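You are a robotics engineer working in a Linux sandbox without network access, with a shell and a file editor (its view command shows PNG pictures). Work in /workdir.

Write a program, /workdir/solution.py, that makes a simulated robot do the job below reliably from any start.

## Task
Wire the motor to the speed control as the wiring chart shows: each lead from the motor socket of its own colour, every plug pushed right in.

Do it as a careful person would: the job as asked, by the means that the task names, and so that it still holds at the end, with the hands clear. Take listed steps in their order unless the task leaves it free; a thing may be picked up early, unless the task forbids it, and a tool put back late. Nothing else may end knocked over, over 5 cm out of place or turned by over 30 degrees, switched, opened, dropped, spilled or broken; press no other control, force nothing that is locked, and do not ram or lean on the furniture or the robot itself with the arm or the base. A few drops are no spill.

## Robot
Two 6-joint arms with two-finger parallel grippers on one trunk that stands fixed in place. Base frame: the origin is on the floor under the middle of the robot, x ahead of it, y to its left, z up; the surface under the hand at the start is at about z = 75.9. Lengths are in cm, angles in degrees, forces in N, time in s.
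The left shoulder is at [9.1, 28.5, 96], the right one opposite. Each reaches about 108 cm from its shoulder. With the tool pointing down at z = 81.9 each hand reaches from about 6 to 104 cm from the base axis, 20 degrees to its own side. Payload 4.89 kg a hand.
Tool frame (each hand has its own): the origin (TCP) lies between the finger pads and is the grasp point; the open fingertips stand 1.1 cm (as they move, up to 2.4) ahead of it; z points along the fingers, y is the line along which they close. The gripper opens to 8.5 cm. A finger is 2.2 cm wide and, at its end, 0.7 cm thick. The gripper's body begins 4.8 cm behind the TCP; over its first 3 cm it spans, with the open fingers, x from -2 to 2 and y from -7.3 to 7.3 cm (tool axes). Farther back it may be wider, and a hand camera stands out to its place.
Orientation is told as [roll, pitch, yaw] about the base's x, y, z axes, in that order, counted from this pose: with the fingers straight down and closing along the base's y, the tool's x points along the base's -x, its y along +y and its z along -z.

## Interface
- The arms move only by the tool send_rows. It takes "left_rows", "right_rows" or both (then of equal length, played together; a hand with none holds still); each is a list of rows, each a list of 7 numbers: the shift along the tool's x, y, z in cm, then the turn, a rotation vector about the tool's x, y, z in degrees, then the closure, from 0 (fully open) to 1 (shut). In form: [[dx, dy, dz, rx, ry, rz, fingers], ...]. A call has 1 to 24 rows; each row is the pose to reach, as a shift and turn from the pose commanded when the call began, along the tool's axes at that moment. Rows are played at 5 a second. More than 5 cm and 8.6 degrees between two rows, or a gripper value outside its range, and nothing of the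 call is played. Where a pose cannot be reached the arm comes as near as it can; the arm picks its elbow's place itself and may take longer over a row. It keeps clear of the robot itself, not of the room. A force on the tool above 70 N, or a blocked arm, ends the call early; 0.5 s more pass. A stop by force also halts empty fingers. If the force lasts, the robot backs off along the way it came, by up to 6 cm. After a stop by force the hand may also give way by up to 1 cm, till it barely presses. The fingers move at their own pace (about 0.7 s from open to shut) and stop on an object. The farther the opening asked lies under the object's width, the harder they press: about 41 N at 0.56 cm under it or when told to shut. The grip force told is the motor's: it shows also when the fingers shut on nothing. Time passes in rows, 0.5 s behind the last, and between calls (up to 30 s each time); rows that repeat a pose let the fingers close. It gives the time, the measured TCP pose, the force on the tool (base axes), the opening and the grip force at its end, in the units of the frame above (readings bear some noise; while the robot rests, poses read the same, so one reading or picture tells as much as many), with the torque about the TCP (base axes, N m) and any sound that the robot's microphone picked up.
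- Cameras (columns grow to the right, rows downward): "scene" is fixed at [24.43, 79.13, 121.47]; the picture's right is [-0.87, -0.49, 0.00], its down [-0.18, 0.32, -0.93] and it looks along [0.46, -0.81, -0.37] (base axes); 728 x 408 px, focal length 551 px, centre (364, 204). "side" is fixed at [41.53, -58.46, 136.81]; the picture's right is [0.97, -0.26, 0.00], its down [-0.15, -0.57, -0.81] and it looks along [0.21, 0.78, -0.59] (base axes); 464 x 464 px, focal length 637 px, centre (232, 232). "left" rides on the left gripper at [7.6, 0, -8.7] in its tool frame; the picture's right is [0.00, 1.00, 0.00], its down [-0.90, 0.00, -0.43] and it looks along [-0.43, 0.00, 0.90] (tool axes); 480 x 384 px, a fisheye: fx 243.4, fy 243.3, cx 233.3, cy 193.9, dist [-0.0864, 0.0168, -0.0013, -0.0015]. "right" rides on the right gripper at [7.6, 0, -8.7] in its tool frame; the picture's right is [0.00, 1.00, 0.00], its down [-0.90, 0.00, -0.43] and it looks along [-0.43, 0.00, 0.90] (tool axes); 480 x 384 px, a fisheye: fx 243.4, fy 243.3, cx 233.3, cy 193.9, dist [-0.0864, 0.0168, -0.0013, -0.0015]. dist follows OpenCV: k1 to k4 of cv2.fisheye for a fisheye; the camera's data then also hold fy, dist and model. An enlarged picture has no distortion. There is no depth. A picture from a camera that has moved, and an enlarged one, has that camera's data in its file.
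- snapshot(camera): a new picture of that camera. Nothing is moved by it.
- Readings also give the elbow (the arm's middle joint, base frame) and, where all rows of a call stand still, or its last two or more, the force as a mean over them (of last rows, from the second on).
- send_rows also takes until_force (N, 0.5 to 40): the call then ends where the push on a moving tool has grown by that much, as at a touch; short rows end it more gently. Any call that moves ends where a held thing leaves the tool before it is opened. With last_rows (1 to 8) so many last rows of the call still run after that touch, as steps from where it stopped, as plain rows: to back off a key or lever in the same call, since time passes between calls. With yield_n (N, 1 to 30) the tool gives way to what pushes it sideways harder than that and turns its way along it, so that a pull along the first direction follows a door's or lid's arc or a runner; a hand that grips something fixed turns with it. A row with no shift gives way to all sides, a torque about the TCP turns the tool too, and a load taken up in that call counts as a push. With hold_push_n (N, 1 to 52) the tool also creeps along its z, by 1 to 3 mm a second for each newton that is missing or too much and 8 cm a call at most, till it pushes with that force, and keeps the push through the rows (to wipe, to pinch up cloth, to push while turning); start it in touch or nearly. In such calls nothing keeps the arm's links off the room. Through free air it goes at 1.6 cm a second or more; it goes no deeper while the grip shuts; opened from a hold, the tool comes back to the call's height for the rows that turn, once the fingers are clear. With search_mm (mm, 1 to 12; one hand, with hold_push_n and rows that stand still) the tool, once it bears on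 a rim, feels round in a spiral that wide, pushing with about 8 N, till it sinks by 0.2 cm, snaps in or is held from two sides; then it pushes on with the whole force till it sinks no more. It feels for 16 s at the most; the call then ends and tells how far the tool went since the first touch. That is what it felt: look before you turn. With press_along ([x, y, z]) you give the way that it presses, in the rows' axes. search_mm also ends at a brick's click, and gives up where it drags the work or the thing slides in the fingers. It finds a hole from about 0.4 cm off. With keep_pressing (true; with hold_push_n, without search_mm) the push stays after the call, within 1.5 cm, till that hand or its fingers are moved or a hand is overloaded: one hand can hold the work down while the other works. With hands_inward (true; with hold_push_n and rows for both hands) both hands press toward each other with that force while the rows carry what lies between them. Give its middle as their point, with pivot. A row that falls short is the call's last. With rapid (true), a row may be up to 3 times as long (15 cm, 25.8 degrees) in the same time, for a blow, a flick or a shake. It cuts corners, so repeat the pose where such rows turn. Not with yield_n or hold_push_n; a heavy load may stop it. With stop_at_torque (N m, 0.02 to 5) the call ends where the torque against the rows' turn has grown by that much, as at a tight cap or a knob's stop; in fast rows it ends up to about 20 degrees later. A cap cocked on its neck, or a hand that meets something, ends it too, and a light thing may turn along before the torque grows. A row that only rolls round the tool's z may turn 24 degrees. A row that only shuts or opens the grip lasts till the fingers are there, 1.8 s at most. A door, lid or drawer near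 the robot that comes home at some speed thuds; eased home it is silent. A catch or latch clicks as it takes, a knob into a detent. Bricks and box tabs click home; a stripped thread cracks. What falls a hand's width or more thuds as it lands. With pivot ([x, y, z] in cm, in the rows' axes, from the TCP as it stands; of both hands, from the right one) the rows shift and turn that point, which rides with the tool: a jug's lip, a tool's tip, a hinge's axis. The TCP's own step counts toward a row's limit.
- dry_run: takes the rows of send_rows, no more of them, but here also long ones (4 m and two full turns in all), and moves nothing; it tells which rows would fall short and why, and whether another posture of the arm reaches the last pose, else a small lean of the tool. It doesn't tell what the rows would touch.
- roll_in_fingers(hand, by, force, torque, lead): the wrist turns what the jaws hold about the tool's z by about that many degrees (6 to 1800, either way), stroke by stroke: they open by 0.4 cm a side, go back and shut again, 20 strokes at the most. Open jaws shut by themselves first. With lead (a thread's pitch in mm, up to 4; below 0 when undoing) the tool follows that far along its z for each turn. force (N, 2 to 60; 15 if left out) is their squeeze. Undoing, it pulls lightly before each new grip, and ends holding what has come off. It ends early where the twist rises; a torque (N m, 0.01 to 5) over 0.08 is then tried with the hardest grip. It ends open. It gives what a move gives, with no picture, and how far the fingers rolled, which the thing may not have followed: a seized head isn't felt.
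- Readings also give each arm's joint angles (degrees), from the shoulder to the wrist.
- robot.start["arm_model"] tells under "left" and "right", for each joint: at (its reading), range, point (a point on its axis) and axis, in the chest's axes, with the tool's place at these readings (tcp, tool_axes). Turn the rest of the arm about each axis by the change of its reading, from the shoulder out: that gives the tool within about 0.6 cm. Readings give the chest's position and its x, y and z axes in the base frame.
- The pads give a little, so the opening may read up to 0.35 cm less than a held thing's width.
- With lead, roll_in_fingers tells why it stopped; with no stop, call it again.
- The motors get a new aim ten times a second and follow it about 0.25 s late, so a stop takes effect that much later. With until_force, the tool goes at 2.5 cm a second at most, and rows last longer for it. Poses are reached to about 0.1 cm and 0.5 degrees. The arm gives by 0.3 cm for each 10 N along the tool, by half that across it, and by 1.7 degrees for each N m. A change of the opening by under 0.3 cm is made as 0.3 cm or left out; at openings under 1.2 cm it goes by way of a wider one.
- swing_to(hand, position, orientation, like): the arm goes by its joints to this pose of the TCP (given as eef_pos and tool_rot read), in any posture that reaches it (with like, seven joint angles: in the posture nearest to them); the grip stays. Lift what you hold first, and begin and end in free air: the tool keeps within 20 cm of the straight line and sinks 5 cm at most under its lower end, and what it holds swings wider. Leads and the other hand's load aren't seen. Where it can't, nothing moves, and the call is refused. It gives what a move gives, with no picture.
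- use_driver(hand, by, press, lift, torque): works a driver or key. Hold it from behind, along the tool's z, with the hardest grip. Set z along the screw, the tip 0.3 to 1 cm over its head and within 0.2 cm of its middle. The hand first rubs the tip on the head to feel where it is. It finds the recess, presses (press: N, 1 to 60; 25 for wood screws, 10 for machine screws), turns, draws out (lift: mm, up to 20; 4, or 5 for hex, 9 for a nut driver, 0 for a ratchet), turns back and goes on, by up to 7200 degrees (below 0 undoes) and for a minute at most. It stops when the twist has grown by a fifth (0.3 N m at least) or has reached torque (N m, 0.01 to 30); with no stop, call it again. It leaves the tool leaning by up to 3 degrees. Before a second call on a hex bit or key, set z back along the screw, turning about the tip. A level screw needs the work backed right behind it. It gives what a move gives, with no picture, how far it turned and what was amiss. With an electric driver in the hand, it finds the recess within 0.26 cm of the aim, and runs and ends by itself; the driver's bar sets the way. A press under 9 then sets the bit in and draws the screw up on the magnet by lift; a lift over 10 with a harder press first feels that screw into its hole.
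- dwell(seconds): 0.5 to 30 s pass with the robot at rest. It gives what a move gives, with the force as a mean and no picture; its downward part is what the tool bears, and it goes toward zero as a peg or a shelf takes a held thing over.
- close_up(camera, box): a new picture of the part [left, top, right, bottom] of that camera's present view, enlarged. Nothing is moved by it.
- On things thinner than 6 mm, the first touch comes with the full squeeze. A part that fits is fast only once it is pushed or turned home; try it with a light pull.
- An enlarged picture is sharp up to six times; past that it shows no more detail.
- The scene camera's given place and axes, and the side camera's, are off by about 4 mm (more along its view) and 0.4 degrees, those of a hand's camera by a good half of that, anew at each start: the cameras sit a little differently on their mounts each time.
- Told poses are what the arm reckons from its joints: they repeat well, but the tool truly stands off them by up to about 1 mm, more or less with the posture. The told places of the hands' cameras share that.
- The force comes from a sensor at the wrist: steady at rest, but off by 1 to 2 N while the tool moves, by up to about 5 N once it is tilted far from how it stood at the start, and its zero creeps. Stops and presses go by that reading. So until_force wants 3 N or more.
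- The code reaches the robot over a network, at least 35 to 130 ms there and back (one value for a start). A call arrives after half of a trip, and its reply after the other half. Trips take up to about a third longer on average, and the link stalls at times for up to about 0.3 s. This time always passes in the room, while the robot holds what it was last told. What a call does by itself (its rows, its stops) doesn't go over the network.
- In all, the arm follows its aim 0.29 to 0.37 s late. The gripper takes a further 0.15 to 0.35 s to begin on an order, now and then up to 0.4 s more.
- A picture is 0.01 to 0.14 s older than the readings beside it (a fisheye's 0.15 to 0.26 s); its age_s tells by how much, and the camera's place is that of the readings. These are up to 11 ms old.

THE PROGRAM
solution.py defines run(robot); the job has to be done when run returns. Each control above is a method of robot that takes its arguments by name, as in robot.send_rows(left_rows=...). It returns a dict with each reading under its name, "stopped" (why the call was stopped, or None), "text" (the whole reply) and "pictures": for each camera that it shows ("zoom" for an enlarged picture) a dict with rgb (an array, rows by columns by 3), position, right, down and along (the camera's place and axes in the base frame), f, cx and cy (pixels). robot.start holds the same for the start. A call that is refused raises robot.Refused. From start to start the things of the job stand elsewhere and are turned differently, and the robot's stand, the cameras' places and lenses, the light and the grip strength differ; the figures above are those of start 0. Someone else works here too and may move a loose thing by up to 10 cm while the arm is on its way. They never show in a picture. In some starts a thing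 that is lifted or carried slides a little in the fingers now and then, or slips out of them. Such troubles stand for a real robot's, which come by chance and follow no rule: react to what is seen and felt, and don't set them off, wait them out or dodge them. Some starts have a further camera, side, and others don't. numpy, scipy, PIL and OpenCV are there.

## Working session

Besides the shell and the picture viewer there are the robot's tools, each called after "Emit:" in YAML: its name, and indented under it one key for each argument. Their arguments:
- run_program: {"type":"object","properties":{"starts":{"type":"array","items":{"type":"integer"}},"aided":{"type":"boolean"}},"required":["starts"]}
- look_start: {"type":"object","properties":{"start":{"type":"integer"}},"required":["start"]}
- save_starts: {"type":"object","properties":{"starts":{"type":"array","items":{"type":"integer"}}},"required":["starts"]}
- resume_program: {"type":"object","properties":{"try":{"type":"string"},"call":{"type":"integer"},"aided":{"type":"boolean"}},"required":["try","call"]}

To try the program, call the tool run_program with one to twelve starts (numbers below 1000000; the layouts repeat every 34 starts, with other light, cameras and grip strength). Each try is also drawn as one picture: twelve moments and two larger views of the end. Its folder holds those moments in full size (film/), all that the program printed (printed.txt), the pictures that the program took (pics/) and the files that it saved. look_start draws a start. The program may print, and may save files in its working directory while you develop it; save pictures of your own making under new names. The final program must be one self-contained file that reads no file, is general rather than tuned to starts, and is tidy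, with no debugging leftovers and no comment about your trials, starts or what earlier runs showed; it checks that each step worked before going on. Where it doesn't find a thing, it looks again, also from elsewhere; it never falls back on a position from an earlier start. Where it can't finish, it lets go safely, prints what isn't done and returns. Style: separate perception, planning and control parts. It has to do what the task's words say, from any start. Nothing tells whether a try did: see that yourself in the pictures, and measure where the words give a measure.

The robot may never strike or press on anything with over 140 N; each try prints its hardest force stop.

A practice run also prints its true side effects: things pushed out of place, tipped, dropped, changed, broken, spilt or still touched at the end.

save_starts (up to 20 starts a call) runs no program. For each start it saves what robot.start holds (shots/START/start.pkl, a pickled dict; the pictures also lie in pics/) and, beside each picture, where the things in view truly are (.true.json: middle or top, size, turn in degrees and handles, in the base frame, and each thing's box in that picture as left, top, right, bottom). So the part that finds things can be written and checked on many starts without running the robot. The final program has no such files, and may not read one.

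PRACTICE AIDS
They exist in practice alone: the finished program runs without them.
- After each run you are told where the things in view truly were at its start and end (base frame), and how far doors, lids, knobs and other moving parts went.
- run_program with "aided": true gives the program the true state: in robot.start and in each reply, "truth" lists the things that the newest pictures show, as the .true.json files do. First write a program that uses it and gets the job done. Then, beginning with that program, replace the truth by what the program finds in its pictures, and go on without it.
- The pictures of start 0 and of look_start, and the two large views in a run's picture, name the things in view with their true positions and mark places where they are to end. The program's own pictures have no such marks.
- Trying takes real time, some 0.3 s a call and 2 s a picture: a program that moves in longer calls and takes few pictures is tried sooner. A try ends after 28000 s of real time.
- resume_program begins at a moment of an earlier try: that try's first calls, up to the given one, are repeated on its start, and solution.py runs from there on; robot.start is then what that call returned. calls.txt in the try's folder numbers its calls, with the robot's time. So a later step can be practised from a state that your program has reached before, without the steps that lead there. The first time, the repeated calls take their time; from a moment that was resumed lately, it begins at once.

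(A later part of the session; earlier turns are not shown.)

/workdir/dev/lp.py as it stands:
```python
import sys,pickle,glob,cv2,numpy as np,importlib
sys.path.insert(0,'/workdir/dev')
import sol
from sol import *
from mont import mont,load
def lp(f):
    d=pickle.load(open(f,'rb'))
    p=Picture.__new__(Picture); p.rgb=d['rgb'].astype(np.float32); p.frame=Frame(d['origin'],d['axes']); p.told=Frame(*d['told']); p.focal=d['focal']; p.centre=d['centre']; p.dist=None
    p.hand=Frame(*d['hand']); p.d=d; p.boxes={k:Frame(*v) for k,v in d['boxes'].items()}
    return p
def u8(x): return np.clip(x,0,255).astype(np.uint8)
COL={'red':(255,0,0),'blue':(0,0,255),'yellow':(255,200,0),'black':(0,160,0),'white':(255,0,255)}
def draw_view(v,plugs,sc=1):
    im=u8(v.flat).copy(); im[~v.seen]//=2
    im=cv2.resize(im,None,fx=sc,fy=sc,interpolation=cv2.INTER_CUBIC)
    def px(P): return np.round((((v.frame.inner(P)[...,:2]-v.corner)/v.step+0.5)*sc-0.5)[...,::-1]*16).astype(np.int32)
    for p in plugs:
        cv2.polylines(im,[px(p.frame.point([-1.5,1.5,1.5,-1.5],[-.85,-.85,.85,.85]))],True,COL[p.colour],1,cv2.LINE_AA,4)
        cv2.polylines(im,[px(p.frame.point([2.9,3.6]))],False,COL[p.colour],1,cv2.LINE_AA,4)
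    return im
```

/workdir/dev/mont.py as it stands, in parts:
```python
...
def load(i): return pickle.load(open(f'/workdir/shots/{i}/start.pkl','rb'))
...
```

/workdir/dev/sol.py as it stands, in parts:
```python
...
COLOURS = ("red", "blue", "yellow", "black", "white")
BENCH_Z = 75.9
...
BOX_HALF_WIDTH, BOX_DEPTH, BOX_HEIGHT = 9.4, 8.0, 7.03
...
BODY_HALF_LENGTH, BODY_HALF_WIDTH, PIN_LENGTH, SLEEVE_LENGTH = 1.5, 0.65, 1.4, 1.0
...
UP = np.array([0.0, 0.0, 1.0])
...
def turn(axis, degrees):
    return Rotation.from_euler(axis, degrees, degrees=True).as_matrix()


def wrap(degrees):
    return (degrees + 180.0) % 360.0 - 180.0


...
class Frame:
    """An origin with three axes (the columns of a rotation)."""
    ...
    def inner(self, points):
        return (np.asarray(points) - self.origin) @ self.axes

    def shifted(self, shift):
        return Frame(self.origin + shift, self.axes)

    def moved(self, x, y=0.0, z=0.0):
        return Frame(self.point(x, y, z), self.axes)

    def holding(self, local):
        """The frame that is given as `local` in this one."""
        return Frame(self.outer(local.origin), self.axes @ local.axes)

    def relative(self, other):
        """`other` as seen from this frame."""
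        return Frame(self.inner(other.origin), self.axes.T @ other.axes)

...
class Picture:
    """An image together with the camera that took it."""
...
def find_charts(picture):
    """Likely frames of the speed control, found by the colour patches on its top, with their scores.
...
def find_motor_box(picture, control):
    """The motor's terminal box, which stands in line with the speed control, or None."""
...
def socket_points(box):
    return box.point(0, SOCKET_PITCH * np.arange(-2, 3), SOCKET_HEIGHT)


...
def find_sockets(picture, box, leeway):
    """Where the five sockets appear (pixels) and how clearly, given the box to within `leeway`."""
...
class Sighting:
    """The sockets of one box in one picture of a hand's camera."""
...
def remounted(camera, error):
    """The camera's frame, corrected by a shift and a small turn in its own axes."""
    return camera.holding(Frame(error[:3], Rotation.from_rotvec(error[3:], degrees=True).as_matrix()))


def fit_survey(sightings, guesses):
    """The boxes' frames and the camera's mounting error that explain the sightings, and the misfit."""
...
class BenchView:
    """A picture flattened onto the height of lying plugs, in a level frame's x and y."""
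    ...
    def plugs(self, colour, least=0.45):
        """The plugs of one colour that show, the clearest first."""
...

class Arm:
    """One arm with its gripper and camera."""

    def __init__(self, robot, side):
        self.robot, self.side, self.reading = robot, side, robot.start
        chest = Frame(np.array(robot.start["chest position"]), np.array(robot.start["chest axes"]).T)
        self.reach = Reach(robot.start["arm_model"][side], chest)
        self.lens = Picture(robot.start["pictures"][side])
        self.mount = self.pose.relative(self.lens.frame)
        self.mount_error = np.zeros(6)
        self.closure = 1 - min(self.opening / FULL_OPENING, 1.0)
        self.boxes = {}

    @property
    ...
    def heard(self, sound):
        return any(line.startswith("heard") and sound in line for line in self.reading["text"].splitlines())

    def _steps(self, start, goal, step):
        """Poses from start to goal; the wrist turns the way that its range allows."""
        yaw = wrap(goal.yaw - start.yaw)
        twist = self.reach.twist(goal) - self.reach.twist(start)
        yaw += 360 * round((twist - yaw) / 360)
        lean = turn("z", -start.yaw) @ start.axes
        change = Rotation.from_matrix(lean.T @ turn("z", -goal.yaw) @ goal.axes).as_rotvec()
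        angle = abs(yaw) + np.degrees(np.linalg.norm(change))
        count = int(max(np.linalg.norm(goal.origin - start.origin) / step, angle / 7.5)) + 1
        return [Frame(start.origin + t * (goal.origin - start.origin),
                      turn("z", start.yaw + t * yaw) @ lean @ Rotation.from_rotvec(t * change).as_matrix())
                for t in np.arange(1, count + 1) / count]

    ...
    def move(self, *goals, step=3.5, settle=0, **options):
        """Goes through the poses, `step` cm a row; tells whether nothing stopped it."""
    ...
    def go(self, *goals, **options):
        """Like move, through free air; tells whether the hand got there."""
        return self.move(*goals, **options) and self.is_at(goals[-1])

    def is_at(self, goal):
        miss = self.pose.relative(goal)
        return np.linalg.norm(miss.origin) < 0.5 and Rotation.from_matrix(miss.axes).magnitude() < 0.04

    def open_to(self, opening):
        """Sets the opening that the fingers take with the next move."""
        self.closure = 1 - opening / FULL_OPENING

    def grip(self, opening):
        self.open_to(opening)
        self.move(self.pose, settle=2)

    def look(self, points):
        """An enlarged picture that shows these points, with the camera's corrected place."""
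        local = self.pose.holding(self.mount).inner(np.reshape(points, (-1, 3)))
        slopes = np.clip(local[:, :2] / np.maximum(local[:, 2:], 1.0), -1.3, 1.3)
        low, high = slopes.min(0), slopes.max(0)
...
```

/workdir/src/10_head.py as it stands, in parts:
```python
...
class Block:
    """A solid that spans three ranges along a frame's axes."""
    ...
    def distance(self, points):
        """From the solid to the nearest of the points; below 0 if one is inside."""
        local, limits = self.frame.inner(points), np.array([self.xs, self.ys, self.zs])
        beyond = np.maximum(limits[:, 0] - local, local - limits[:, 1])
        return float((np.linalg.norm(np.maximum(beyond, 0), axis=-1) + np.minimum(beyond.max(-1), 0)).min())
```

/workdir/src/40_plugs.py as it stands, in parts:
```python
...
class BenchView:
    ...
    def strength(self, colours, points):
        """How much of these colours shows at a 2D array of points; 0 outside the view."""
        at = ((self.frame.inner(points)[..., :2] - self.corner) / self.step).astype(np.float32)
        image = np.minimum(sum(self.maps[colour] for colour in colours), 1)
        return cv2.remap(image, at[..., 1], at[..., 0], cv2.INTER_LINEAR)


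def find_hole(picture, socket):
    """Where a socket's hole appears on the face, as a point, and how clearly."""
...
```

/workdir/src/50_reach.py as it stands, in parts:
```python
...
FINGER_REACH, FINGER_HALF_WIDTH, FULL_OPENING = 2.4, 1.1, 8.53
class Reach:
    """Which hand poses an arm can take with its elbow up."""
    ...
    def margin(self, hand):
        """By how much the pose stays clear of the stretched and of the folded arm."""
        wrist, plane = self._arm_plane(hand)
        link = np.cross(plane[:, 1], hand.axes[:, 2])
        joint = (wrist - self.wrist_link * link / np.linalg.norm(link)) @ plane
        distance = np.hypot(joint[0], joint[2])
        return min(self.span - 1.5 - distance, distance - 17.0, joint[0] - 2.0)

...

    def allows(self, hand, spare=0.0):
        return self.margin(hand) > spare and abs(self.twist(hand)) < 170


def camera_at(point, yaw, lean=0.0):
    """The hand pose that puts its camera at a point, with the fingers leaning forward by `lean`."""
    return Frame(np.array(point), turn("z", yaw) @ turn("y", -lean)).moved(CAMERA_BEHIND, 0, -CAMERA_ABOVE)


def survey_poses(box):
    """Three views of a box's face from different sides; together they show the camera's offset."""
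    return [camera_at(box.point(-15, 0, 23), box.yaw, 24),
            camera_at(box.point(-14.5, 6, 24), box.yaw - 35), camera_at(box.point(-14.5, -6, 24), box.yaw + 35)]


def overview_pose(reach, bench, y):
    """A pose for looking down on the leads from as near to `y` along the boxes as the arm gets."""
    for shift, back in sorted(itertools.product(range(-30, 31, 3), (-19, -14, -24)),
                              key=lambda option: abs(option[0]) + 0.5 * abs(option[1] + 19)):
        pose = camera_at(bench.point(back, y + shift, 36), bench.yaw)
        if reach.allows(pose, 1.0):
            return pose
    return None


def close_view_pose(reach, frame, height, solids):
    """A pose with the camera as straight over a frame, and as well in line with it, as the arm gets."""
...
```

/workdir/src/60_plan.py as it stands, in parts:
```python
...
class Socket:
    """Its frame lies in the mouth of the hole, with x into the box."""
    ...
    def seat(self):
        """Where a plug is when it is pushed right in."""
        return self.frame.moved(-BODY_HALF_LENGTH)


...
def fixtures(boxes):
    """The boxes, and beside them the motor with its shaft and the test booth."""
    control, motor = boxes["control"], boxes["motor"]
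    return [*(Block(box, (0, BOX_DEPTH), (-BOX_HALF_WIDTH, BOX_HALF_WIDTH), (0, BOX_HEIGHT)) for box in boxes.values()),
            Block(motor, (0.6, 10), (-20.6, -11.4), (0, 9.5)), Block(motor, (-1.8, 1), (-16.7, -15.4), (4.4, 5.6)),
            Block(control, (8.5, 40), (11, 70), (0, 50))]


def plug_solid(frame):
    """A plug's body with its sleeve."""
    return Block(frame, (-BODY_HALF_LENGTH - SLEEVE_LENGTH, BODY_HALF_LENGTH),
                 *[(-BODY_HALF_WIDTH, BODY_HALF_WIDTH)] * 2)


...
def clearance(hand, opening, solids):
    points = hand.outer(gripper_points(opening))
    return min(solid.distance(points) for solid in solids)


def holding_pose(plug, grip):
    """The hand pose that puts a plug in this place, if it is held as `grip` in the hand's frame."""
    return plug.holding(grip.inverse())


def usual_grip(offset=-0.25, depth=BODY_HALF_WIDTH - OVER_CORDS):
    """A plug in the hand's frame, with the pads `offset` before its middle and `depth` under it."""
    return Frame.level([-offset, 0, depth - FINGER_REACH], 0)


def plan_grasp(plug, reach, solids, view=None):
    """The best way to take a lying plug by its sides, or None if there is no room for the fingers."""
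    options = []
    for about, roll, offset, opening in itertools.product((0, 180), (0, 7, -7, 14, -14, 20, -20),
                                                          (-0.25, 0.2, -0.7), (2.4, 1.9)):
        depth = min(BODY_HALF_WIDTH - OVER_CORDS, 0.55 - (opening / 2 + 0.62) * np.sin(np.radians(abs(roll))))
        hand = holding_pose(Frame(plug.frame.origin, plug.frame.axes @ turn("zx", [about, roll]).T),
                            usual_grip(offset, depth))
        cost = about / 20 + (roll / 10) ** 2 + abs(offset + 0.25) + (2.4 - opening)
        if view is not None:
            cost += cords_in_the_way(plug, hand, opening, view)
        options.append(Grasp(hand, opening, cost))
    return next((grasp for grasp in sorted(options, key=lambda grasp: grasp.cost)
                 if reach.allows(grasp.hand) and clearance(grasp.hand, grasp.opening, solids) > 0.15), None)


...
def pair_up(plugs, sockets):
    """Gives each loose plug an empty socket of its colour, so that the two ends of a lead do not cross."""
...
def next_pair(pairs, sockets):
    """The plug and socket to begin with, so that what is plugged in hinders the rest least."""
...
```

```bash
cd /workdir && python3 - <<'EOF'
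s=open('src/60_plan.py').read()
s=s.replace('turn("zx", [about, roll]).T','turn("ZX", [about, roll])')
s=s.replace('return min(solid.distance(points) for solid in solids)','return min((solid.distance(points) for solid in solids), default=np.inf)')
s+='''def free_spot(plug, bench, view, solids, is_usable):
    """A clear place near a plug to lay it down, with its pin not toward the robot, or None."""
    yaw = bench.yaw + np.clip(wrap(plug.frame.yaw - bench.yaw), -90, 90)
    others = [colour for colour in COLOURS if colour != plug.colour]
    body = np.meshgrid(np.linspace(-2.4, 2.8, 18), np.linspace(-1.3, 1.3, 10))
    options = []
    for x, y in itertools.product(np.arange(-16, -6.5, 0.75), np.arange(-24, 25, 1.5)):
        spot = Frame.level(bench.point(x, bench.inner(plug.frame.origin)[1] + y, BODY_HALF_WIDTH), yaw)
        options.append((30 * view.strength(others, spot.point(*body)).mean()
                        + 0.06 * np.linalg.norm(spot.origin - plug.frame.origin), spot))
    return next((spot for _, spot in sorted(options, key=lambda option: option[0]) if is_usable(spot)
                 and clearance(holding_pose(spot, usual_grip()), 2.4, solids) > 0.8), None)


'''
open('src/60_plan.py','w').write(s)
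s=open('src/50_reach.py').read()
s=s.replace('def overview_pose(reach, bench, y):','def overview_pose(reach, bench, y, lean=0.0):').replace('pose = camera_at(bench.point(back, y + shift, 36), bench.yaw)','pose = camera_at(bench.point(back, y + shift, 36), bench.yaw, lean)')
s=s.replace('''    def allows(self''','''    def round_shoulder(self, point, start, goal):
        """A point of the line from start to goal, pushed outward where that line cuts close by the shoulder."""
        radius, *ends = (np.linalg.norm((p - self.shoulder)[:2]) for p in (point, start, goal))
        outward = (point - self.shoulder) * [1, 1, 0] / radius
        return point + outward * max(min(*ends, 33.0) - radius, 0.0)

    def allows(self''')
open('src/50_reach.py','w').write(s)

s=open('src/70_arm.py').read()
s=s.replace('''        return [Frame(start.origin + t * (goal.origin - start.origin),
''','''        return [Frame(self.reach.round_shoulder(start.origin + t * (goal.origin - start.origin), start.origin, goal.origin),
''').replace('angle / 7.5)) + 1','angle / 7.5)) + 1')
s=s.replace('''        self.boxes = {}
''','''        self.sightings = []
''')
s=s.replace('''    def is_at(self''','''    def travel(self, goal, **options):
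        """Goes to a pose by a way that keeps the fingers over everything on the bench."""
        ways = [pose.shifted(UP * (SAFE_Z - pose.origin[2])) for pose in (self.pose, goal) if pose.origin[2] < SAFE_Z - 0.5]
        return self.go(*ways, goal, **options)

    def park(self):
        rest = Frame.level([38, np.copysign(38, self.reach.shoulder[1]), BENCH_Z + 30], 0)
        if not self.is_at(rest):
            self.travel(rest)

    def is_at(self''')
s=s.replace('''class Arm:''','''SAFE_Z = BENCH_Z + 13.0


class Arm:''')
s=s.replace('''        self.move(self.pose, settle=2)
''','''        self.move(self.pose, settle=2)

    @property
    def holds_plug(self):
        return abs(self.opening - 2 * BODY_HALF_WIDTH) < 0.2
''')
open('src/70_arm.py','w').write(s)
EOF
cat > src/80_job.py <<'EOF'
class Job:
    """Finds the boxes, reads the chart and plugs the leads in one end at a time."""

    def __init__(self, robot):
        self.robot = robot
        self.arms = [Arm(robot, side) for side in ("left", "right")]
        self.active, self.workers = None, []
        self.boxes, self.sockets = {}, []
        self.view, self.loose = None, []

    def use(self, arm):
        """Clears the bench for one arm."""
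        for other in self.arms:
            if other is not arm:
                other.park()
        self.active = arm
        return arm

    @property
    def bench(self):
        return self.boxes["control"]

    @property
    def solids(self):
        return fixtures(self.boxes) + [plug_solid(s.seat) for s in self.sockets if s.filled]

    # ---------------------------------------------------------------- boxes and chart

    def chart_guesses(self):
        """Where the speed control may be: by the first pictures, then by looking round."""
        def ranked(pictures):
            found = [f for data in pictures.values() for f in find_charts(Picture(data))]
            return [frame for _, frame in sorted(found, key=lambda f: -f[0])[:3]]

        yield from ranked(self.robot.start["pictures"])
        self.use(None)
        for camera in set(self.robot.start["pictures"]) - {arm.side for arm in self.arms}:
            yield from ranked(self.robot.snapshot(camera=camera)["pictures"])
        for arm, yaw in itertools.product(self.arms, (0, -45, 45)):
            self.use(None)
            arm.go(Frame(arm.pose.origin, turn("z", yaw) @ turn("y", -30)), settle=2)
            yield from ranked(self.robot.snapshot(camera=arm.side)["pictures"])

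    def find_boxes(self):
        for guess in self.chart_guesses():
            arm = max(self.arms, key=lambda a: a.reach.margin(camera_at(guess.point(-19, -8, 36), guess.yaw)))
            pose = overview_pose(arm.reach, guess, -8, lean=20)
            if pose is None:
                continue
            self.use(arm).open_to(FULL_OPENING)
            arm.travel(pose, settle=2)
            picture = arm.look(Block(guess, (0, BOX_DEPTH), (-35, 14), (0, BOX_HEIGHT)).corners)
            for _, control in find_charts(picture)[:1]:
                motor = find_motor_box(picture, control)
                if motor is not None and self.read_boxes({"control": control, "motor": motor}):
                    return True
        return False

    def read_boxes(self, guesses):
        """Measures both boxes and reads which colour goes into each of their sockets."""
        def ease(arm, name):
            return min(arm.reach.margin(pose) for pose in survey_poses(guesses[name]))

        self.boxes, self.sockets, self.workers = dict(guesses), [], []
        for arm in self.arms:
            arm.sightings = []
        for name, read in (("control", read_chart), ("motor", socket_colours)):
            picture = self.survey(max(self.arms, key=lambda arm: ease(arm, name)), name)
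            if picture is None:
                return False
            colours, sureness = read(picture, self.boxes[name])
            log(name, self.boxes[name].origin, self.boxes[name].yaw, colours, sureness)
            if sureness < 0.3:
                return False
            self.sockets += [Socket(name, colour, Frame(point, self.boxes[name].axes))
                             for colour, point in zip(colours, socket_points(self.boxes[name]))]
        for arm in self.arms:
            name = max(guesses, key=lambda name: ease(arm, name))
            if arm not in self.workers and ease(arm, name) > 0:
                self.survey(arm, name)
        return True

    def survey(self, arm, name):
        """Measures a box and how the arm's camera sits; gives a picture of the box, or None."""
        box, sightings = self.boxes[name], []
        self.use(arm).open_to(FULL_OPENING)
        for pose in survey_poses(box):
            if arm.reach.allows(pose) and arm.travel(pose, settle=2):
                picture = arm.look(Block(box, (0, 6), (-10.5, 10.5), (2, BOX_HEIGHT)).corners)
                pixels, clarity = find_sockets(picture, box, 1.5)
                sightings.append(Sighting(name, picture, picture.told, pixels, clarity > 0.9))
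                log('survey', arm.side, name, clarity)
        if len(sightings) < 2 or not np.any([s.clear for s in sightings], axis=0).all():
            return None
        boxes, error, misfit = fit_survey(arm.sightings + sightings, self.boxes)
        log('fit', arm.side, error, misfit * 1000)
        if misfit > 0.003:
            return None
        if not any(s.box == name for s in self.sockets):
            self.boxes[name] = boxes[name]
        arm.sightings += sightings
        arm.mount_error = error
        if arm not in self.workers:
            self.workers.append(arm)
        picture = sightings[0].picture
        picture.frame = remounted(picture.told, error)
        return picture

    # ---------------------------------------------------------------- loose plugs

    def find_plugs(self):
        """Looks for the loose plugs, from more sides while some are missing."""
        wanted = [s.colour for s in self.sockets if not s.filled]
        middle = self.bench.inner(self.boxes["motor"].origin)[1] / 2
        self.loose, self.view = [], None
        for y, strips in ((middle, (-27, 0, 27)), (middle - 20, (-18, 4)), (middle + 20, (-4, 22))):
            arm = self.active if self.view is None else max(
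                self.workers, key=lambda a: a.reach.margin(camera_at(self.bench.point(-19, y, 36), self.bench.yaw)))
            pose = overview_pose(arm.reach, self.bench, y)
            if pose is None:
                continue
            self.use(arm).open_to(FULL_OPENING)
            arm.travel(pose, settle=2)
            pictures = [arm.look(Block(self.bench, (-20, 1), (y + s - 15, y + s + 15), (0,)).corners) for s in strips]
            view = BenchView(pictures, self.bench, (-24, 4), (middle - 47, middle + 47), 0.15, self.solids)
            self.view = self.view or view
            found = sorted(self.loose + view.plugs(set(wanted)), key=lambda plug: -plug.score)
            self.loose = [plug for i, plug in enumerate(found) if not any(
                plug.colour == other.colour and np.linalg.norm(plug.frame.origin - other.frame.origin) < 2.5
                for other in found[:i])]
            log('plugs', self, self.loose)
            clear = [plug.colour for plug in self.loose if plug.score > 0.65]
            if all(clear.count(colour) >= wanted.count(colour) for colour in wanted):
                break

    def look_closely(self, arm, plug):
        """The plug as seen from straight above, or None if it is not there, and that view."""
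        pose = close_view_pose(arm.reach, plug.frame, 24, self.solids)
        if pose is None:
            return None, None
        arm.open_to(2.4)
        arm.travel(pose, settle=2)
        picture = arm.look(Block(plug.frame, (-6.5, 6.5), (-6.5, 6.5), (0,)).corners)
        view = BenchView([picture], plug.frame, (-7, 7), (-7, 7), 0.08, self.solids)
        found = view.plugs(COLOURS, least=0.4)
        again = [p for p in found if p.colour == plug.colour and np.linalg.norm(p.frame.origin - plug.frame.origin) < 2.5]
        log('close', self, found)
        if not again:
            return None, view
        self.loose = [p for p in found if p.score > 0.6 and p is not again[0]]
        return again[0], view

    def pick_up(self, arm, plug, grasp):
        """Closes the fingers on a lying plug; gives its frame in the hand, or None."""
        arm.open_to(grasp.opening)
        above = grasp.hand.moved(0, 0, 7.3)
        arm.travel(above)
        arm.move(grasp.hand, step=0.5, until_force=7)
        log('down', arm.pose.relative(grasp.hand).origin, arm.reading['stopped'] is not None)
        if np.linalg.norm(arm.pose.origin - grasp.hand.origin) < 0.35:
            arm.grip(0)
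            log('grip', arm.opening, arm.reading[arm.side + '_grasp_force'])
            if arm.holds_plug:
                seen = arm.pose.relative(plug.frame)
                return Frame.level(seen.origin * [1, 0, 1], 180 * round(seen.yaw / 180))
            arm.grip(grasp.opening)
        arm.go(above)
        return None

    def carry(self, arm, goal):
        """Takes the held plug to a hand pose, low over the boxes; tells whether it came along."""
        start = arm.pose
        rise = max(CARRY_Z - start.origin[2], 0)
        ways = [start.moved(-0.2 * rise, 0, rise), goal.shifted(UP * max(CARRY_Z - goal.origin[2], 0)), goal]
        arrived = arm.move(*ways, step=0.5, until_force=12, settle=2)
        log('carry', arrived, arm.opening, arm.reading['stopped'])
        return arrived and arm.holds_plug

    def lay_down(self, arm, plug, grip, socket):
        """Lays the held plug on a clear spot, from which it can be taken to its socket."""
        takers = [a for a in self.workers if self.reaches(a, socket)]

        def is_usable(spot):
            return (arm.reach.allows(holding_pose(spot, grip), 0.5)
                    and any(a.reach.allows(holding_pose(spot, usual_grip()), 2.0) for a in takers))

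        spot = free_spot(plug, self.bench, self.view, self.solids, is_usable)
        if spot is not None:
            level = Frame.level(grip.origin, grip.yaw)
            self.carry(arm, holding_pose(spot.shifted(1.5 * UP), level))
        self.let_go(arm)

    def let_go(self, arm):
        """Lowers whatever the fingers hold to the bench, opens them and lifts the hand."""
        if arm.opening > 0.3:
            arm.move(arm.pose.shifted(UP * (BENCH_Z + FINGER_REACH + 0.4 - arm.pose.origin[2])), step=0.5, until_force=4)
        arm.grip(2.4)
        arm.go(arm.pose.moved(0, 0, 7))

    # ---------------------------------------------------------------- plugging in

    @staticmethod
    def reaches(arm, socket):
        return all(arm.reach.allows(holding_pose(socket.seat.moved(0, 0, z), usual_grip()), 0.3) for z in (0, 4))

    def choose_arm(self, plug, socket):
        def fitness(arm):
            takes = plan_grasp(plug, arm.reach, []) is not None
            room = min(arm.reach.margin(holding_pose(frame, usual_grip())) for frame in (plug.frame, socket.seat))
            return takes, self.reaches(arm, socket), min(room, 3.0), arm is self.active
        return max(self.workers, key=fitness)

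    def connect(self, plug, socket):
        """One try at getting a plug into its socket; it may only bring the plug to a better place."""
        arm = self.use(self.choose_arm(plug, socket))
        plug, view = self.look_closely(arm, plug)
        if plug is None:
            return
        grasp = plan_grasp(plug, arm.reach, self.solids + [plug_solid(p.frame) for p in self.loose], view)
        log('grasp', grasp and (grasp.opening, grasp.cost, grasp.hand.relative(plug.frame).origin))
        if grasp is None:
            return self.drag_clear(arm, plug)
        grip = self.pick_up(arm, plug, grasp)
        if grip is None:
            return
        if abs(grip.yaw) < 90 and self.reaches(arm, socket) and self.insert(arm, socket, grip):
            socket.filled = True
        elif arm.holds_plug:
            self.lay_down(arm, plug, grip, socket)
        else:
            self.let_go(arm)

    def drag_clear(self, arm, plug):
        """Slides a plug away from the boxes with the tips of the shut fingers."""
        x, y, _ = self.bench.inner(plug.frame.origin)
        on_top = Frame.level(self.bench.point(min(x, -1.85), y, 2 * BODY_HALF_WIDTH + FINGER_REACH), self.bench.yaw)
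        arm.open_to(0)
        arm.travel(on_top.moved(0, 0, 1.0))
        arm.move(on_top.moved(0, 0, -0.5), step=0.15, until_force=3)
        log('touch', arm.pose.relative(on_top).origin)
        arm.move(arm.pose.moved(-6.5 - x), step=0.3, hold_push_n=6)
        log('dragged', arm.pose.relative(on_top).origin, arm.force, arm.reading['stopped'])
        arm.go(arm.pose.moved(0, 0, 7))

    def insert(self, arm, socket, grip):
        """Pushes the held plug home and lets go of it; if that fails the plug is still held, or lost."""
        def pose(depth, y=0.0, z=0.0):
            return holding_pose(socket.seat.moved(depth - PIN_LENGTH, y, z), grip)

        if not self.carry(arm, pose(-9.0, 0, 3.6)):
            return False
        self.look_in_hand(arm, grip)
        if not arm.move(pose(-1.2, 0, 3.6), pose(-1.2), step=0.5, until_force=12, settle=2):
            return False
        hole, clarity = find_hole(self.look_at_hole(arm, socket), socket.frame)
        y, z = socket.frame.inner(hole)[1:]
        log('hole', y, z, clarity)
        for dy, dz in ((0, 0), (0, 0.15), (0, -0.15), (0.15, 0), (-0.15, 0)):
            arm.move(pose(-0.5, y + dy, dz), pose(0.65, y + dy, dz), step=0.15, until_force=9)
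            tip = socket.frame.inner(arm.pose.holding(grip).point(BODY_HALF_LENGTH + PIN_LENGTH))
            log('probe', dy, dz, tip, arm.reading['stopped'] is not None)
            if tip[0] > 0.3:
                arm.move(arm.pose.shifted(2.2 * socket.frame.axes[:, 0]), step=0.2, until_force=22)
                tip = socket.frame.inner(arm.pose.holding(grip).point(BODY_HALF_LENGTH + PIN_LENGTH))
                log('push', tip, arm.heard('snap'))
                if arm.heard("snap"):
                    arm.grip(2.2)
                    arm.go(arm.pose.shifted(6 * UP))
                    return True
            arm.move(pose(-0.6, y + dy, dz), step=0.5)
        arm.move(pose(-2.0))
        return False

    def look_in_hand(self, arm, grip):
        return arm.look(Block(arm.pose.holding(grip), (-2.6, 3.4), (-1.2, 1.2), (-0.7, 0.7)).corners)

    def look_at_hole(self, arm, socket):
        return arm.look(Block(socket.frame, (0,), (-2, 2), (-3.5, 1.6)).corners)

    # ---------------------------------------------------------------- the whole job

    def wire(self):
        for _ in range(MAX_TRIES):
            if all(s.filled for s in self.sockets):
                break
            self.find_plugs()
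            pairs = pair_up(self.loose, self.sockets)
            if not pairs:
                break
            plug, socket = next_pair(pairs, self.sockets)
            log('NEXT', self, [plug], socket.box, socket.failures)
            self.connect(plug, socket)
            socket.failures += not socket.filled


def run(robot):
    job = Job(robot)
    if job.find_boxes():
        job.wire()
    else:
        print("Not done: the speed control's chart and the motor's sockets could not be read.")
    job.use(None)
    for socket in job.sockets:
        if not socket.filled:
            print(f"Not done: the {socket.colour} lead is not plugged into the {socket.box} box.")
EOF
sed -i 's/^SAFE_Z = BENCH_Z + 13.0/SAFE_Z, CARRY_Z = BENCH_Z + 13.0, BENCH_Z + 9.8\nMAX_TRIES = 16/' src/70_arm.py
cat > dev/log.py <<'EOF'
import pickle as _pk, sys as _sys, time as _time
_N=[0]; _JOB=[None]; _LAST=[None]
def _fmt(v):
    if isinstance(v,Job): return ''
    if isinstance(v,(float,np.floating)): return '%.2f'%v
    if isinstance(v,Plug):
        b=_JOB[0].bench; return '%s %.1f %.1f %d %.2f'%(v.colour[:3],*b.inner(v.frame.origin)[:2],wrap(v.frame.yaw-b.yaw),v.score)
    if isinstance(v,Frame): return '<%s|%s>'%(_fmt(v.origin),_fmt(Rotation.from_matrix(v.axes).as_euler('xyz',degrees=True)))
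    if isinstance(v,(list,tuple,np.ndarray)): return '['+('; ' if len(v) and isinstance(v[0],Plug) else ' ').join(_fmt(x) for x in v)+']'
    return str(v)[:110]
_F=open('log.txt','w')
def log(*a):
    t=max(x.reading.get('t',0) for x in _JOB[0].arms)
    _F.write('%d #%d '%(t,_N[0]-1)+' '.join(_fmt(x) for x in a)+'\n'); _F.flush()
_init=Job.__init__
def _init2(self,robot):
    _JOB[0]=self
    class R:
        start=robot.start; Refused=robot.Refused
        def __getattr__(s,n):
            def f(**k):
                r=getattr(robot,n)(**k); _LAST[0]=r
                if n not in('close_up','snapshot'):
                    L=[l[:160] for l in r['text'].splitlines() if l.startswith('heard') or 'leant' in l or 'short' in l or 'blocked' in l or 'left the' in l]
                    if L: log('  !',*L)
                return r
            return f
    _init(self,R())
Job.__init__=_init2
_look=Arm.look
def _look2(self,points):
    p=_look(self,points); f=_sys._getframe(1)
    if f.f_code.co_name.startswith('<'): f=f.f_back
    tag=f.f_code.co_name; J=_JOB[0]; note={}
    while f is not None:
        for k,v in f.f_locals.items():
            if k in note: continue
            if k=='grip' and isinstance(v,Frame): note[k]=(v.origin,v.axes)
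            if k=='socket' and isinstance(v,Socket): note[k]=(v.colour,v.frame.origin,v.frame.axes)
            if k=='plug' and isinstance(v,Plug): note[k]=(v.colour,v.frame.origin,v.frame.axes)
        f=f.f_back
    d=dict(rgb=p.rgb.astype(np.uint8),origin=p.frame.origin,axes=p.frame.axes,told=(p.told.origin,p.told.axes),focal=p.focal,centre=p.centre,hand=(self.pose.origin,self.pose.axes),side=self.side,
           boxes={k:(b.origin,b.axes) for k,b in J.boxes.items()},points=np.array(points),note=note,t=self.reading.get('t'),opening=self.opening,truth=_LAST[0].get('truth'),
           sockets=[(s.box,s.colour,s.frame.origin,s.frame.axes,s.filled) for s in J.sockets])
    _pk.dump(d,open('%03d_%s.pkl'%(_N[0],tag),'wb')); _N[0]+=1
    return p
Arm.look=_look2
EOF
cat > dev/build.py <<'EOF'
import glob,sys,re
t=''.join(open(f).read() for f in sorted(glob.glob('/workdir/src/*.py'))).rstrip()+'\n'
clean=''.join(l for l in t.splitlines(True) if not re.match(r'\s*log\(',l))
open('/workdir/dev/sol.py','w').write(clean)
if sys.argv[1:]:
    for f in sys.argv[1:]: t+='\n\n'+open(f).read()
else: t=clean
open('/workdir/solution.py','w').write(t)
EOF
python3 dev/build.py dev/log.py && python3 - <<'EOF'
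import sys,time; sys.path.insert(0,'/workdir/dev')
from lp import *
c=Frame.level([61.59,-40.99,75.9],-45.05); boxes={'control':c,'motor':c.moved(0,-23)}
P=[]
for i in (0,):
    p=lp('runs/009_start4/%03d_run.pkl'%i); p.frame=p.told; P.append(p)
t=time.time(); v=BenchView(P,c,(-24,4),(-58,35),0.15,fixtures(boxes)); L=v.plugs(COLOURS); print(time.time()-t)
print(*['%s %.1f %.1f %d %.2f;'%(q.colour[:3],*c.inner(q.frame.origin)[:2],q.frame.yaw-c.yaw,q.score) for q in L])
S=load(4); r=Reach(S['arm_model']['right'],Frame(np.array(S['chest position']),np.array(S['chest axes']).T))
socks=[Socket(n,col,Frame(pt,c.axes)) for n,cs in (('control',['black','yellow','red','blue','white']),('motor',['yellow','black','red','white','blue'])) for col,pt in zip(cs,socket_points(boxes[n]))]
t=time.time(); pr=pair_up(L,socks); p,s=next_pair(pr,socks); print(p.colour,s.box,time.time()-t)
for q in L:
    t=time.time(); g=plan_grasp(q,r,fixtures(boxes),v); print(q.colour,g and (g.opening,round(g.cost,2),np.round(g.hand.relative(q.frame).origin,2)),close_view_pose(r,q.frame,24,fixtures(boxes)) is not None,round(time.time()-t,2))
t=time.time(); print(c.inner(free_spot(L[0],c,v,fixtures(boxes),lambda s:True).origin),time.time()-t)
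print([round(r.margin(x),1) for b in boxes.values() for x in survey_poses(b)])
EOF
```

```text
1.221639633178711
blu -5.5 -30.4 -89 1.07; yel -14.5 -3.8 90 1.06; blu -6.1 10.5 90 1.03; red -1.4 -36.8 -87 0.96; bla -10.9 4.8 88 0.95; red -1.0 3.9 95 0.89; whi -11.1 -27.5 -100 0.84; bla -14.4 -34.4 99 0.77; whi -9.0 13.2 89 0.66;
yellow control 0.024854183197021484
blue (2.4, 0.0, array([ 0.25,  0.  , -2.22])) True 0.03
yellow (2.4, 0.0, array([ 0.25, -0.  , -2.22])) True 0.03
blue (2.4, 0.0, array([ 0.25, -0.  , -2.22])) True 0.03
red None True 0.07
black (2.4, 0.0, array([ 0.25, -0.  , -2.22])) True 0.03
red None True 0.07
white (2.4, 0.07, array([ 0.25, -0.  , -2.22])) True 0.03
black (2.4, 1.96, array([ 0.25,  0.  , -2.29])) True 0.03
white (2.4, 0.0, array([ 0.25,  0.  , -2.22])) True 0.03
[-10.75 -31.9    0.65] 0.0599522590637207
[np.float64(22.2), np.float64(27.2), np.float64(24.8), np.float64(6.6), np.float64(13.1), np.float64(11.7)]
```

Emit:
run_program:
  starts: [0,4,8,13]
  aided: true

```text
start 0: the program ran to its end; ended at 459 s after 218 calls; force stops 0; side effects: none; picture: runs/010_start0/film.png
truly, at the start (base frame, cm): yellow patch lead middle [61.5, 8.6, 76.2]; yellow plug middle [62.1, 29.1, 76.5], turned 67.0 degrees; yellow plug middle [60.8, -11.9, 76.5], turned -87.0 degrees; white patch lead middle [66.6, 13.9, 76.2]; white plug middle [68.1, 34.3, 76.5], turned 70.0 degrees; white plug middle [65.0, -6.6, 76.5], turned -98.0 degrees; black patch lead middle [68.3, 6.1, 76.2]; black plug middle [68.9, 26.6, 76.5], turned 77.0 degrees; black plug middle [67.5, -14.4, 76.5], turned -89.0 degrees; blue patch lead middle [72.0, 18.3, 76.2]; blue plug middle [73.7, 38.8, 76.5], turned 130.0 degrees; blue plug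 middle [69.8, -2.0, 76.5], turned -123.0 degrees; red patch lead middle [73.0, 5.2, 76.2]; red plug middle [74.8, 25.6, 76.5], turned 102.0 degrees; red plug middle [72.0, -15.3, 76.5], turned -102.0 degrees
truly, at the end (base frame, cm): yellow patch lead middle [67.6, 2.9, 78.7]; yellow plug middle [76.2, 15.9, 79.9], turned 147.0 degrees; yellow plug middle [76.2, -10.7, 79.9], turned 42.0 degrees; white patch lead middle [67.7, 13.5, 78.5]; white plug middle [76.2, 26.7, 79.9], turned -165.0 degrees; white plug middle [76.2, 0.1, 79.9], turned 149.0 degrees; black patch lead middle [66.3, 2.5, 77.8]; black plug middle [76.2, 12.3, 79.9], turned 154.0 degrees; black plug middle [76.2, -7.1, 79.9], turned 107.0 degrees; blue patch lead middle [66.3, 13.6, 77.7]; blue plug middle [76.2, 23.1, 79.9], turned 158.0 degrees; blue plug middle [76.2, 3.7, 79.9], turned 164.0 degrees; red patch lead middle [66.9, 7.7, 77.8]; red plug middle [76.2, 19.5, 79.9], turned -92.0 degrees; red plug middle [76.2, -3.5, 79.9], turned 87.0 degrees
truly, parts that move: meter switch turns from 0 (shut) to 90 (open) degrees: 0 at the start, 0 to 0 on the way, 0 at the end; red mains switch turns from 0 (shut) to 90 (open) degrees: 0 at the start, 0 to 0 on the way, 0 at the end

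start 4: the program ran to its end; ended at 510 s after 255 calls; force stops 1, the hardest at 70 N; side effects: none; picture: runs/010_start4/film.png
truly, at the start (base frame, cm): yellow patch lead middle [37.2, -50.0, 76.3]; yellow plug middle [48.6, -33.2, 76.5], turned 51.0 degrees; yellow plug middle [25.6, -66.7, 76.5], turned -61.0 degrees; white patch lead middle [49.6, -39.2, 76.2]; white plug middle [64.4, -25.0, 76.5], turned -61.0 degrees; white plug middle [34.1, -52.5, 76.6], turned -145.0 degrees; black patch lead middle [41.4, -42.6, 76.2]; black plug middle [57.1, -29.6, 76.5], turned 27.0 degrees; black plug middle [26.1, -56.1, 76.5], turned -146.0 degrees; blue patch lead middle [50.3, -43.8, 76.2]; blue plug middle [64.6, -29.1, 76.5], turned 73.0 degrees; blue plug middle [36.0, -58.5, 76.5], turned -149.0 degrees; red patch lead middle [49.1, -51.6, 76.2]; red plug middle [63.8, -37.2, 76.5], turned 10.0 degrees; red plug middle [34.5, -65.9, 76.5], turned -170.0 degrees
truly, at the end (base frame, cm): yellow patch lead middle [42.6, -45.9, 78.7]; yellow plug middle [58.0, -42.6, 79.9], turned 66.0 degrees; yellow plug middle [39.3, -61.4, 79.9], turned -161.0 degrees; white patch lead middle [50.6, -38.5, 77.7]; white plug middle [65.7, -35.0, 79.9], turned 71.0 degrees; white plug middle [46.9, -53.8, 79.9], turned 137.0 degrees; black patch lead middle [41.6, -45.4, 77.9]; black plug middle [55.5, -45.2, 79.9], turned 180.0 degrees; black plug middle [41.8, -58.9, 79.9], turned -137.0 degrees; blue patch lead middle [48.8, -38.5, 77.8]; blue plug middle [63.2, -37.5, 79.9], turned 122.0 degrees; blue plug middle [49.4, -51.3, 79.9], turned 102.0 degrees; red patch lead middle [45.3, -42.7, 77.7]; red plug middle [60.6, -40.1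, 79.9], turned 56.0 degrees; red plug middle [44.3, -56.3, 79.9], turned 50.0 degrees
truly, parts that move: meter switch turns from 0 (shut) to 90 (open) degrees: 0 at the start, 0 to 0 on the way, 0 at the end; red mains switch turns from 0 (shut) to 90 (open) degrees: 0 at the start, 0 to 0 on the way, 0 at the end

start 8: the program ran to its end; ended at 491 s after 228 calls; force stops 0; side effects: none; picture: runs/010_start8/film.png
truly, at the start (base frame, cm): yellow patch lead middle [67.4, -14.0, 76.2]; yellow plug middle [66.5, 6.5, 76.5], turned 71.0 degrees; yellow plug middle [68.3, -34.4, 76.5], turned -83.0 degrees; white patch lead middle [71.9, 2.9, 76.2]; white plug middle [73.1, 23.3, 76.5], turned 72.0 degrees; white plug middle [70.9, -17.6, 76.5], turned -102.0 degrees; black patch lead middle [72.7, -6.7, 76.3]; black plug middle [66.4, 12.2, 76.5], turned 119.0 degrees; black plug middle [71.8, -26.7, 76.5], turned -73.0 degrees; blue patch lead middle [79.8, 3.6, 76.2]; blue plug middle [82.9, 23.9, 76.5], turned 132.0 degrees; blue plug middle [76.8, -16.7, 76.5], turned -128.0 degrees; red patch lead middle [80.2, -8.7, 76.3]; red plug middle [79.8, 11.9, 76.6], turned 88.0 degrees; red plug middle [80.9, -29.1, 76.5], turned -86.0 degrees
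truly, at the end (base frame, cm): yellow patch lead middle [72.6, -12.3, 78.8]; yellow plug middle [81.2, 0.9, 79.9], turned -107.0 degrees; yellow plug middle [81.2, -25.7, 79.9], turned -140.0 degrees; white patch lead middle [72.7, -1.5, 78.5]; white plug middle [81.2, 11.7, 79.9], turned 149.0 degrees; white plug middle [81.2, -14.9, 79.9], turned -169.0 degrees; black patch lead middle [71.3, -12.0, 77.8]; black plug middle [81.2, -2.7, 79.9], turned -82.0 degrees; black plug middle [81.2, -22.1, 79.9], turned -121.0 degrees; blue patch lead middle [71.3, -1.9, 77.7]; blue plug middle [81.2, 8.1, 79.9], turned 179.0 degrees; blue plug middle [81.2, -11.3, 79.9], turned -168.0 degrees; red patch lead middle [71.9, -7.5, 77.7]; red plug middle [81.2, 4.5, 79.9], turned -97.0 degrees; red plug middle [81.2, -18.5, 79.9], turned 91.0 degrees
truly, parts that move: meter switch turns from 0 (shut) to 90 (open) degrees: 0 at the start, 0 to 0 on the way, 0 at the end; red mains switch turns from 0 (shut) to 90 (open) degrees: 0 at the start, 0 to 0 on the way, 0 at the end

start 13: the program ran to its end; ended at 567 s after 282 calls; force stops 0; side effects: none; picture: runs/010_start13/film.png
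truly, at the start (base frame, cm): yellow patch lead middle [72.9, -12.2, 76.2]; yellow plug middle [72.9, 8.3, 76.5], turned 69.0 degrees; yellow plug middle [73.0, -32.7, 76.5], turned -85.0 degrees; white patch lead middle [76.0, -11.7, 76.2]; white plug middle [75.9, 8.8, 76.5], turned 75.0 degrees; white plug middle [76.0, -32.2, 76.5], turned -94.0 degrees; black patch lead middle [79.0, -17.8, 76.2]; black plug middle [78.9, 2.7, 76.5], turned 79.0 degrees; black plug middle [78.9, -38.3, 76.5], turned -88.0 degrees; blue patch lead middle [81.9, -1.2, 76.2]; blue plug middle [82.9, 19.3, 76.5], turned 114.0 degrees; blue plug middle [80.9, -21.7, 76.5], turned -107.0 degrees; red patch lead middle [84.3, -14.6, 76.2]; red plug middle [86.3, 5.8, 76.5], turned 90.0 degrees; red plug middle [82.5, -35.0, 76.5], turned -101.0 degrees
truly, at the end (base frame, cm): yellow patch lead middle [77.6, -17.1, 78.7]; yellow plug middle [86.2, -4.1, 79.9], turned -175.0 degrees; yellow plug middle [86.2, -30.7, 79.9], turned -112.0 degrees; white patch lead middle [75.2, -8.4, 77.1]; white plug middle [76.4, 10.7, 76.5], turned 161.0 degrees; white plug middle [86.2, -19.9, 79.9], turned 40.0 degrees; black patch lead middle [76.3, -17.7, 77.8]; black plug middle [86.2, -7.7, 79.9], turned 120.0 degrees; black plug middle [86.2, -27.1, 79.9], turned 116.0 degrees; blue patch lead middle [76.4, -5.7, 77.9]; blue plug middle [86.1, 3.1, 79.9], turned 151.0 degrees; blue plug middle [86.2, -16.3, 79.9], turned -94.0 degrees; red patch lead middle [78.1, -10.6, 77.0]; red plug middle [83.4, 7.8, 76.5], turned 142.0 degrees; red plug middle [86.2, -23.5, 79.9], turned 96.0 degrees
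truly, parts that move: meter switch turns from 0 (shut) to 90 (open) degrees: 0 at the start, 0 to 0 on the way, 0 at the end; red mains switch turns from 0 (shut) to 90 (open) degrees: 0 at the start, 0 to 0 on the way, 0 at the end
Not done: the red lead is not plugged into the control box.
Not done: the white lead is not plugged into the control box.
```

```bash
cd /workdir
grep -v "plugs \|close " runs/010_start13/log.txt | cut -c1-170 | awk '/NEXT/{printf "\n"} {printf "%s | ", $0}' | sed 's/[0-9]* #[0-9]* \(grasp\|down\|grip\|carry\|hole\|probe\|push\|  !\)/\1/g'
```

```text
8 #1 survey right control [1.48 1.47 1.47 1.46 1.45] | 11 #2 survey right control [1.47 1.44 1.47 1.47 1.47] | 14 #3 survey right control [1.46 1.46 1.45 1.45 1.42] | 14 #3 fit right [0.05 -0.07 0.05 0.09 0.02 0.06] 0.08 | 14 #3 control [87.45 -0.54 75.90] -0.13 [black yellow red blue white] 0.95 | 17 #4 survey right motor [1.48 1.39 1.45 1.46 1.50] | 20 #5 survey right motor [1.44 1.34 1.46 1.48 1.44] | 23 #6 survey right motor [1.49 1.34 1.42 1.46 1.49] | 23 #6 fit right [0.07 -0.07 0.07 0.10 0.01 0.06] 0.25 | 23 #6 motor [87.45 -23.53 75.88] -0.08 [yellow black red white blue] 1.00 | 31 #7 survey left control [1.38 1.36 1.36 1.36 1.36] | 34 #8 survey left control [1.36 1.31 1.35 1.35 1.36] | 38 #9 survey left control [1.38 1.36 1.35 1.35 1.31] | 38 #9 fit left [-0.10 -0.06 0.07 0.18 -0.07 -0.28] 0.14 | 
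40 #12 NEXT  [bla -8.6 3.2 90 1.11] control 0 | grasp [2.40 0.00 [0.25 -0.00 -2.22]] | down [0.01 -0.04 0.03] False | grip 1.32 26.40 | carry True 1.32 None | hole 0.03 0.01 1.27 | probe 0 0 [0.48 0.02 -0.03] False |   ! heard: snap | push [1.48 0.04 -0.02] True | 
87 #18 NEXT  [red -1.2 6.3 83 0.95] control 0 | grasp None | 103 #19 touch [0.04 0.01 0.02] | 107 #19 dragged [5.19 0.02 0.91] [2.70 0.20 4.90] None | 
112 #22 NEXT  [red -2.4 6.3 90 0.99] control 1 | grasp None | 124 #23 touch [-0.01 -0.03 0.01] | 127 #23 dragged [4.23 0.02 -0.04] [3.40 -0.30 6.10] None | 
131 #26 NEXT  [red -5.5 6.2 98 0.88] control 2 | grasp [2.40 0.16 [0.25 0.00 -2.22]] | down [0.00 0.00 -0.06] False | grip 1.32 26.70 | 
158 #30 NEXT  [blu -6.6 -21.1 -91 1.06] motor 0 | grasp [2.40 0.00 [0.25 0.00 -2.22]] | down [-0.05 0.05 0.01] False | grip 1.32 27.00 | carry True 1.32 None | hole 0.01 -0.03 1.21 | probe 0 0 [0.50 0.03 0.03] False |   ! heard: snap | push [1.43 0.02 0.02] True | 
197 #36 NEXT  [red -5.1 -34.6 -91 0.91] motor 0 | grasp [2.40 0.49 [0.25 0.00 -2.22]] | down [0.04 0.05 -0.01] False | grip 1.36 26.40 | carry True 1.36 None | hole 0.01 0.01 1.18 | probe 0 0 [0.49 0.04 0.04] False |   ! heard: snap | push [1.52 0.04 -0.02] True | 
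238 #42 NEXT  [blu -5.1 18.9 80 1.04] control 0 | grasp [2.40 0.00 [0.25 0.00 -2.22]] | down [-0.01 0.04 0.01] False | grip 1.28 26.50 | carry True 1.32 None | hole 0.03 -0.02 1.26 | probe 0 0 [0.43 0.04 -0.17] False | push [0.98 0.03 -0.13] False | probe 0 0.15 [-0.05 0.10 0.20] True | probe 0 -0.15 [0.43 0.02 -0.07] True | push [0.96 0.03 -0.05] False | probe 0.15 0 [0.52 0.05 -0.11] False |   ! heard: snap | push [1.27 0.04 -0.06] True | 
302 #48 NEXT  [bla -8.1 -38.2 -78 1.03] motor 0 | grasp [2.40 0.00 [0.25 0.00 -2.22]] | down [-0.00 0.03 -0.00] False | grip 1.32 27.00 | carry True 1.32 None | hole 0.02 -0.01 1.18 | probe 0 0 [0.51 0.01 -0.02] False |   ! heard: snap | push [1.54 0.02 -0.00] True | 
346 #54 NEXT  [whi -11.4 -31.6 -89 0.90] motor 0 | grasp [2.40 0.00 [0.25 -0.00 -2.22]] | down [-0.06 0.01 0.14] False | grip 1.32 26.80 | carry True 1.32 None | hole -0.01 0.04 1.31 | probe 0 0 [0.49 0.03 0.03] False |   ! heard: snap | push [1.47 0.04 0.03] True | 
386 #60 NEXT  [yel -14.6 8.9 89 1.14] control 0 | grasp [2.40 0.00 [0.25 -0.00 -2.22]] | down [0.04 0.03 0.01] False | grip 1.32 27.40 | carry True 1.32 None | hole 0.03 -0.01 1.22 | probe 0 0 [0.47 0.03 -0.11] False |   ! heard: snap | push [1.43 0.02 -0.12] True | 
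428 #66 NEXT  [yel -14.1 -33.0 -91 1.10] motor 0 | grasp [2.40 0.00 [0.25 -0.00 -2.22]] | down [-0.04 -0.06 -0.00] False | grip 1.32 27.00 | carry True 1.32 None | hole 0.02 0.04 1.27 | probe 0 0 [0.58 0.02 -0.02] False |   ! heard: snap | push [1.55 0.00 0.01] True | 
467 #72 NEXT  [red -4.5 8.7 69 1.12] control 3 | grasp [2.40 0.49 [0.25 -0.00 -2.22]] | down [0.02 -0.00 0.00] False | grip 1.36 26.80 | 
490 #76 NEXT  [red -4.5 8.6 68 1.09] control 4 | grasp [2.40 0.49 [0.25 -0.00 -2.22]] | down [-0.14 0.01 -0.03] False | grip 1.36 26.80 | 
509 #80 NEXT  [red -4.3 8.6 68 1.04] control 5 | grasp [2.40 0.94 [0.70 0.00 -2.22]] | down [-0.00 0.11 0.02] False | grip 1.36 26.80 | 
528 #84 NEXT  [red -4.2 8.4 63 0.98] control 6 | grasp [1.90 1.44 [0.70 -0.00 -2.22]] | down [-0.04 -0.02 -0.01] False | grip 1.36 26.90 | 
547 #88 NEXT  [red -4.1 8.6 60 1.08] control 7 | grasp [1.90 1.44 [0.70 -0.00 -2.22]] | down [-0.03 0.04 -0.00] False | grip 1.36 27.30 | 
```

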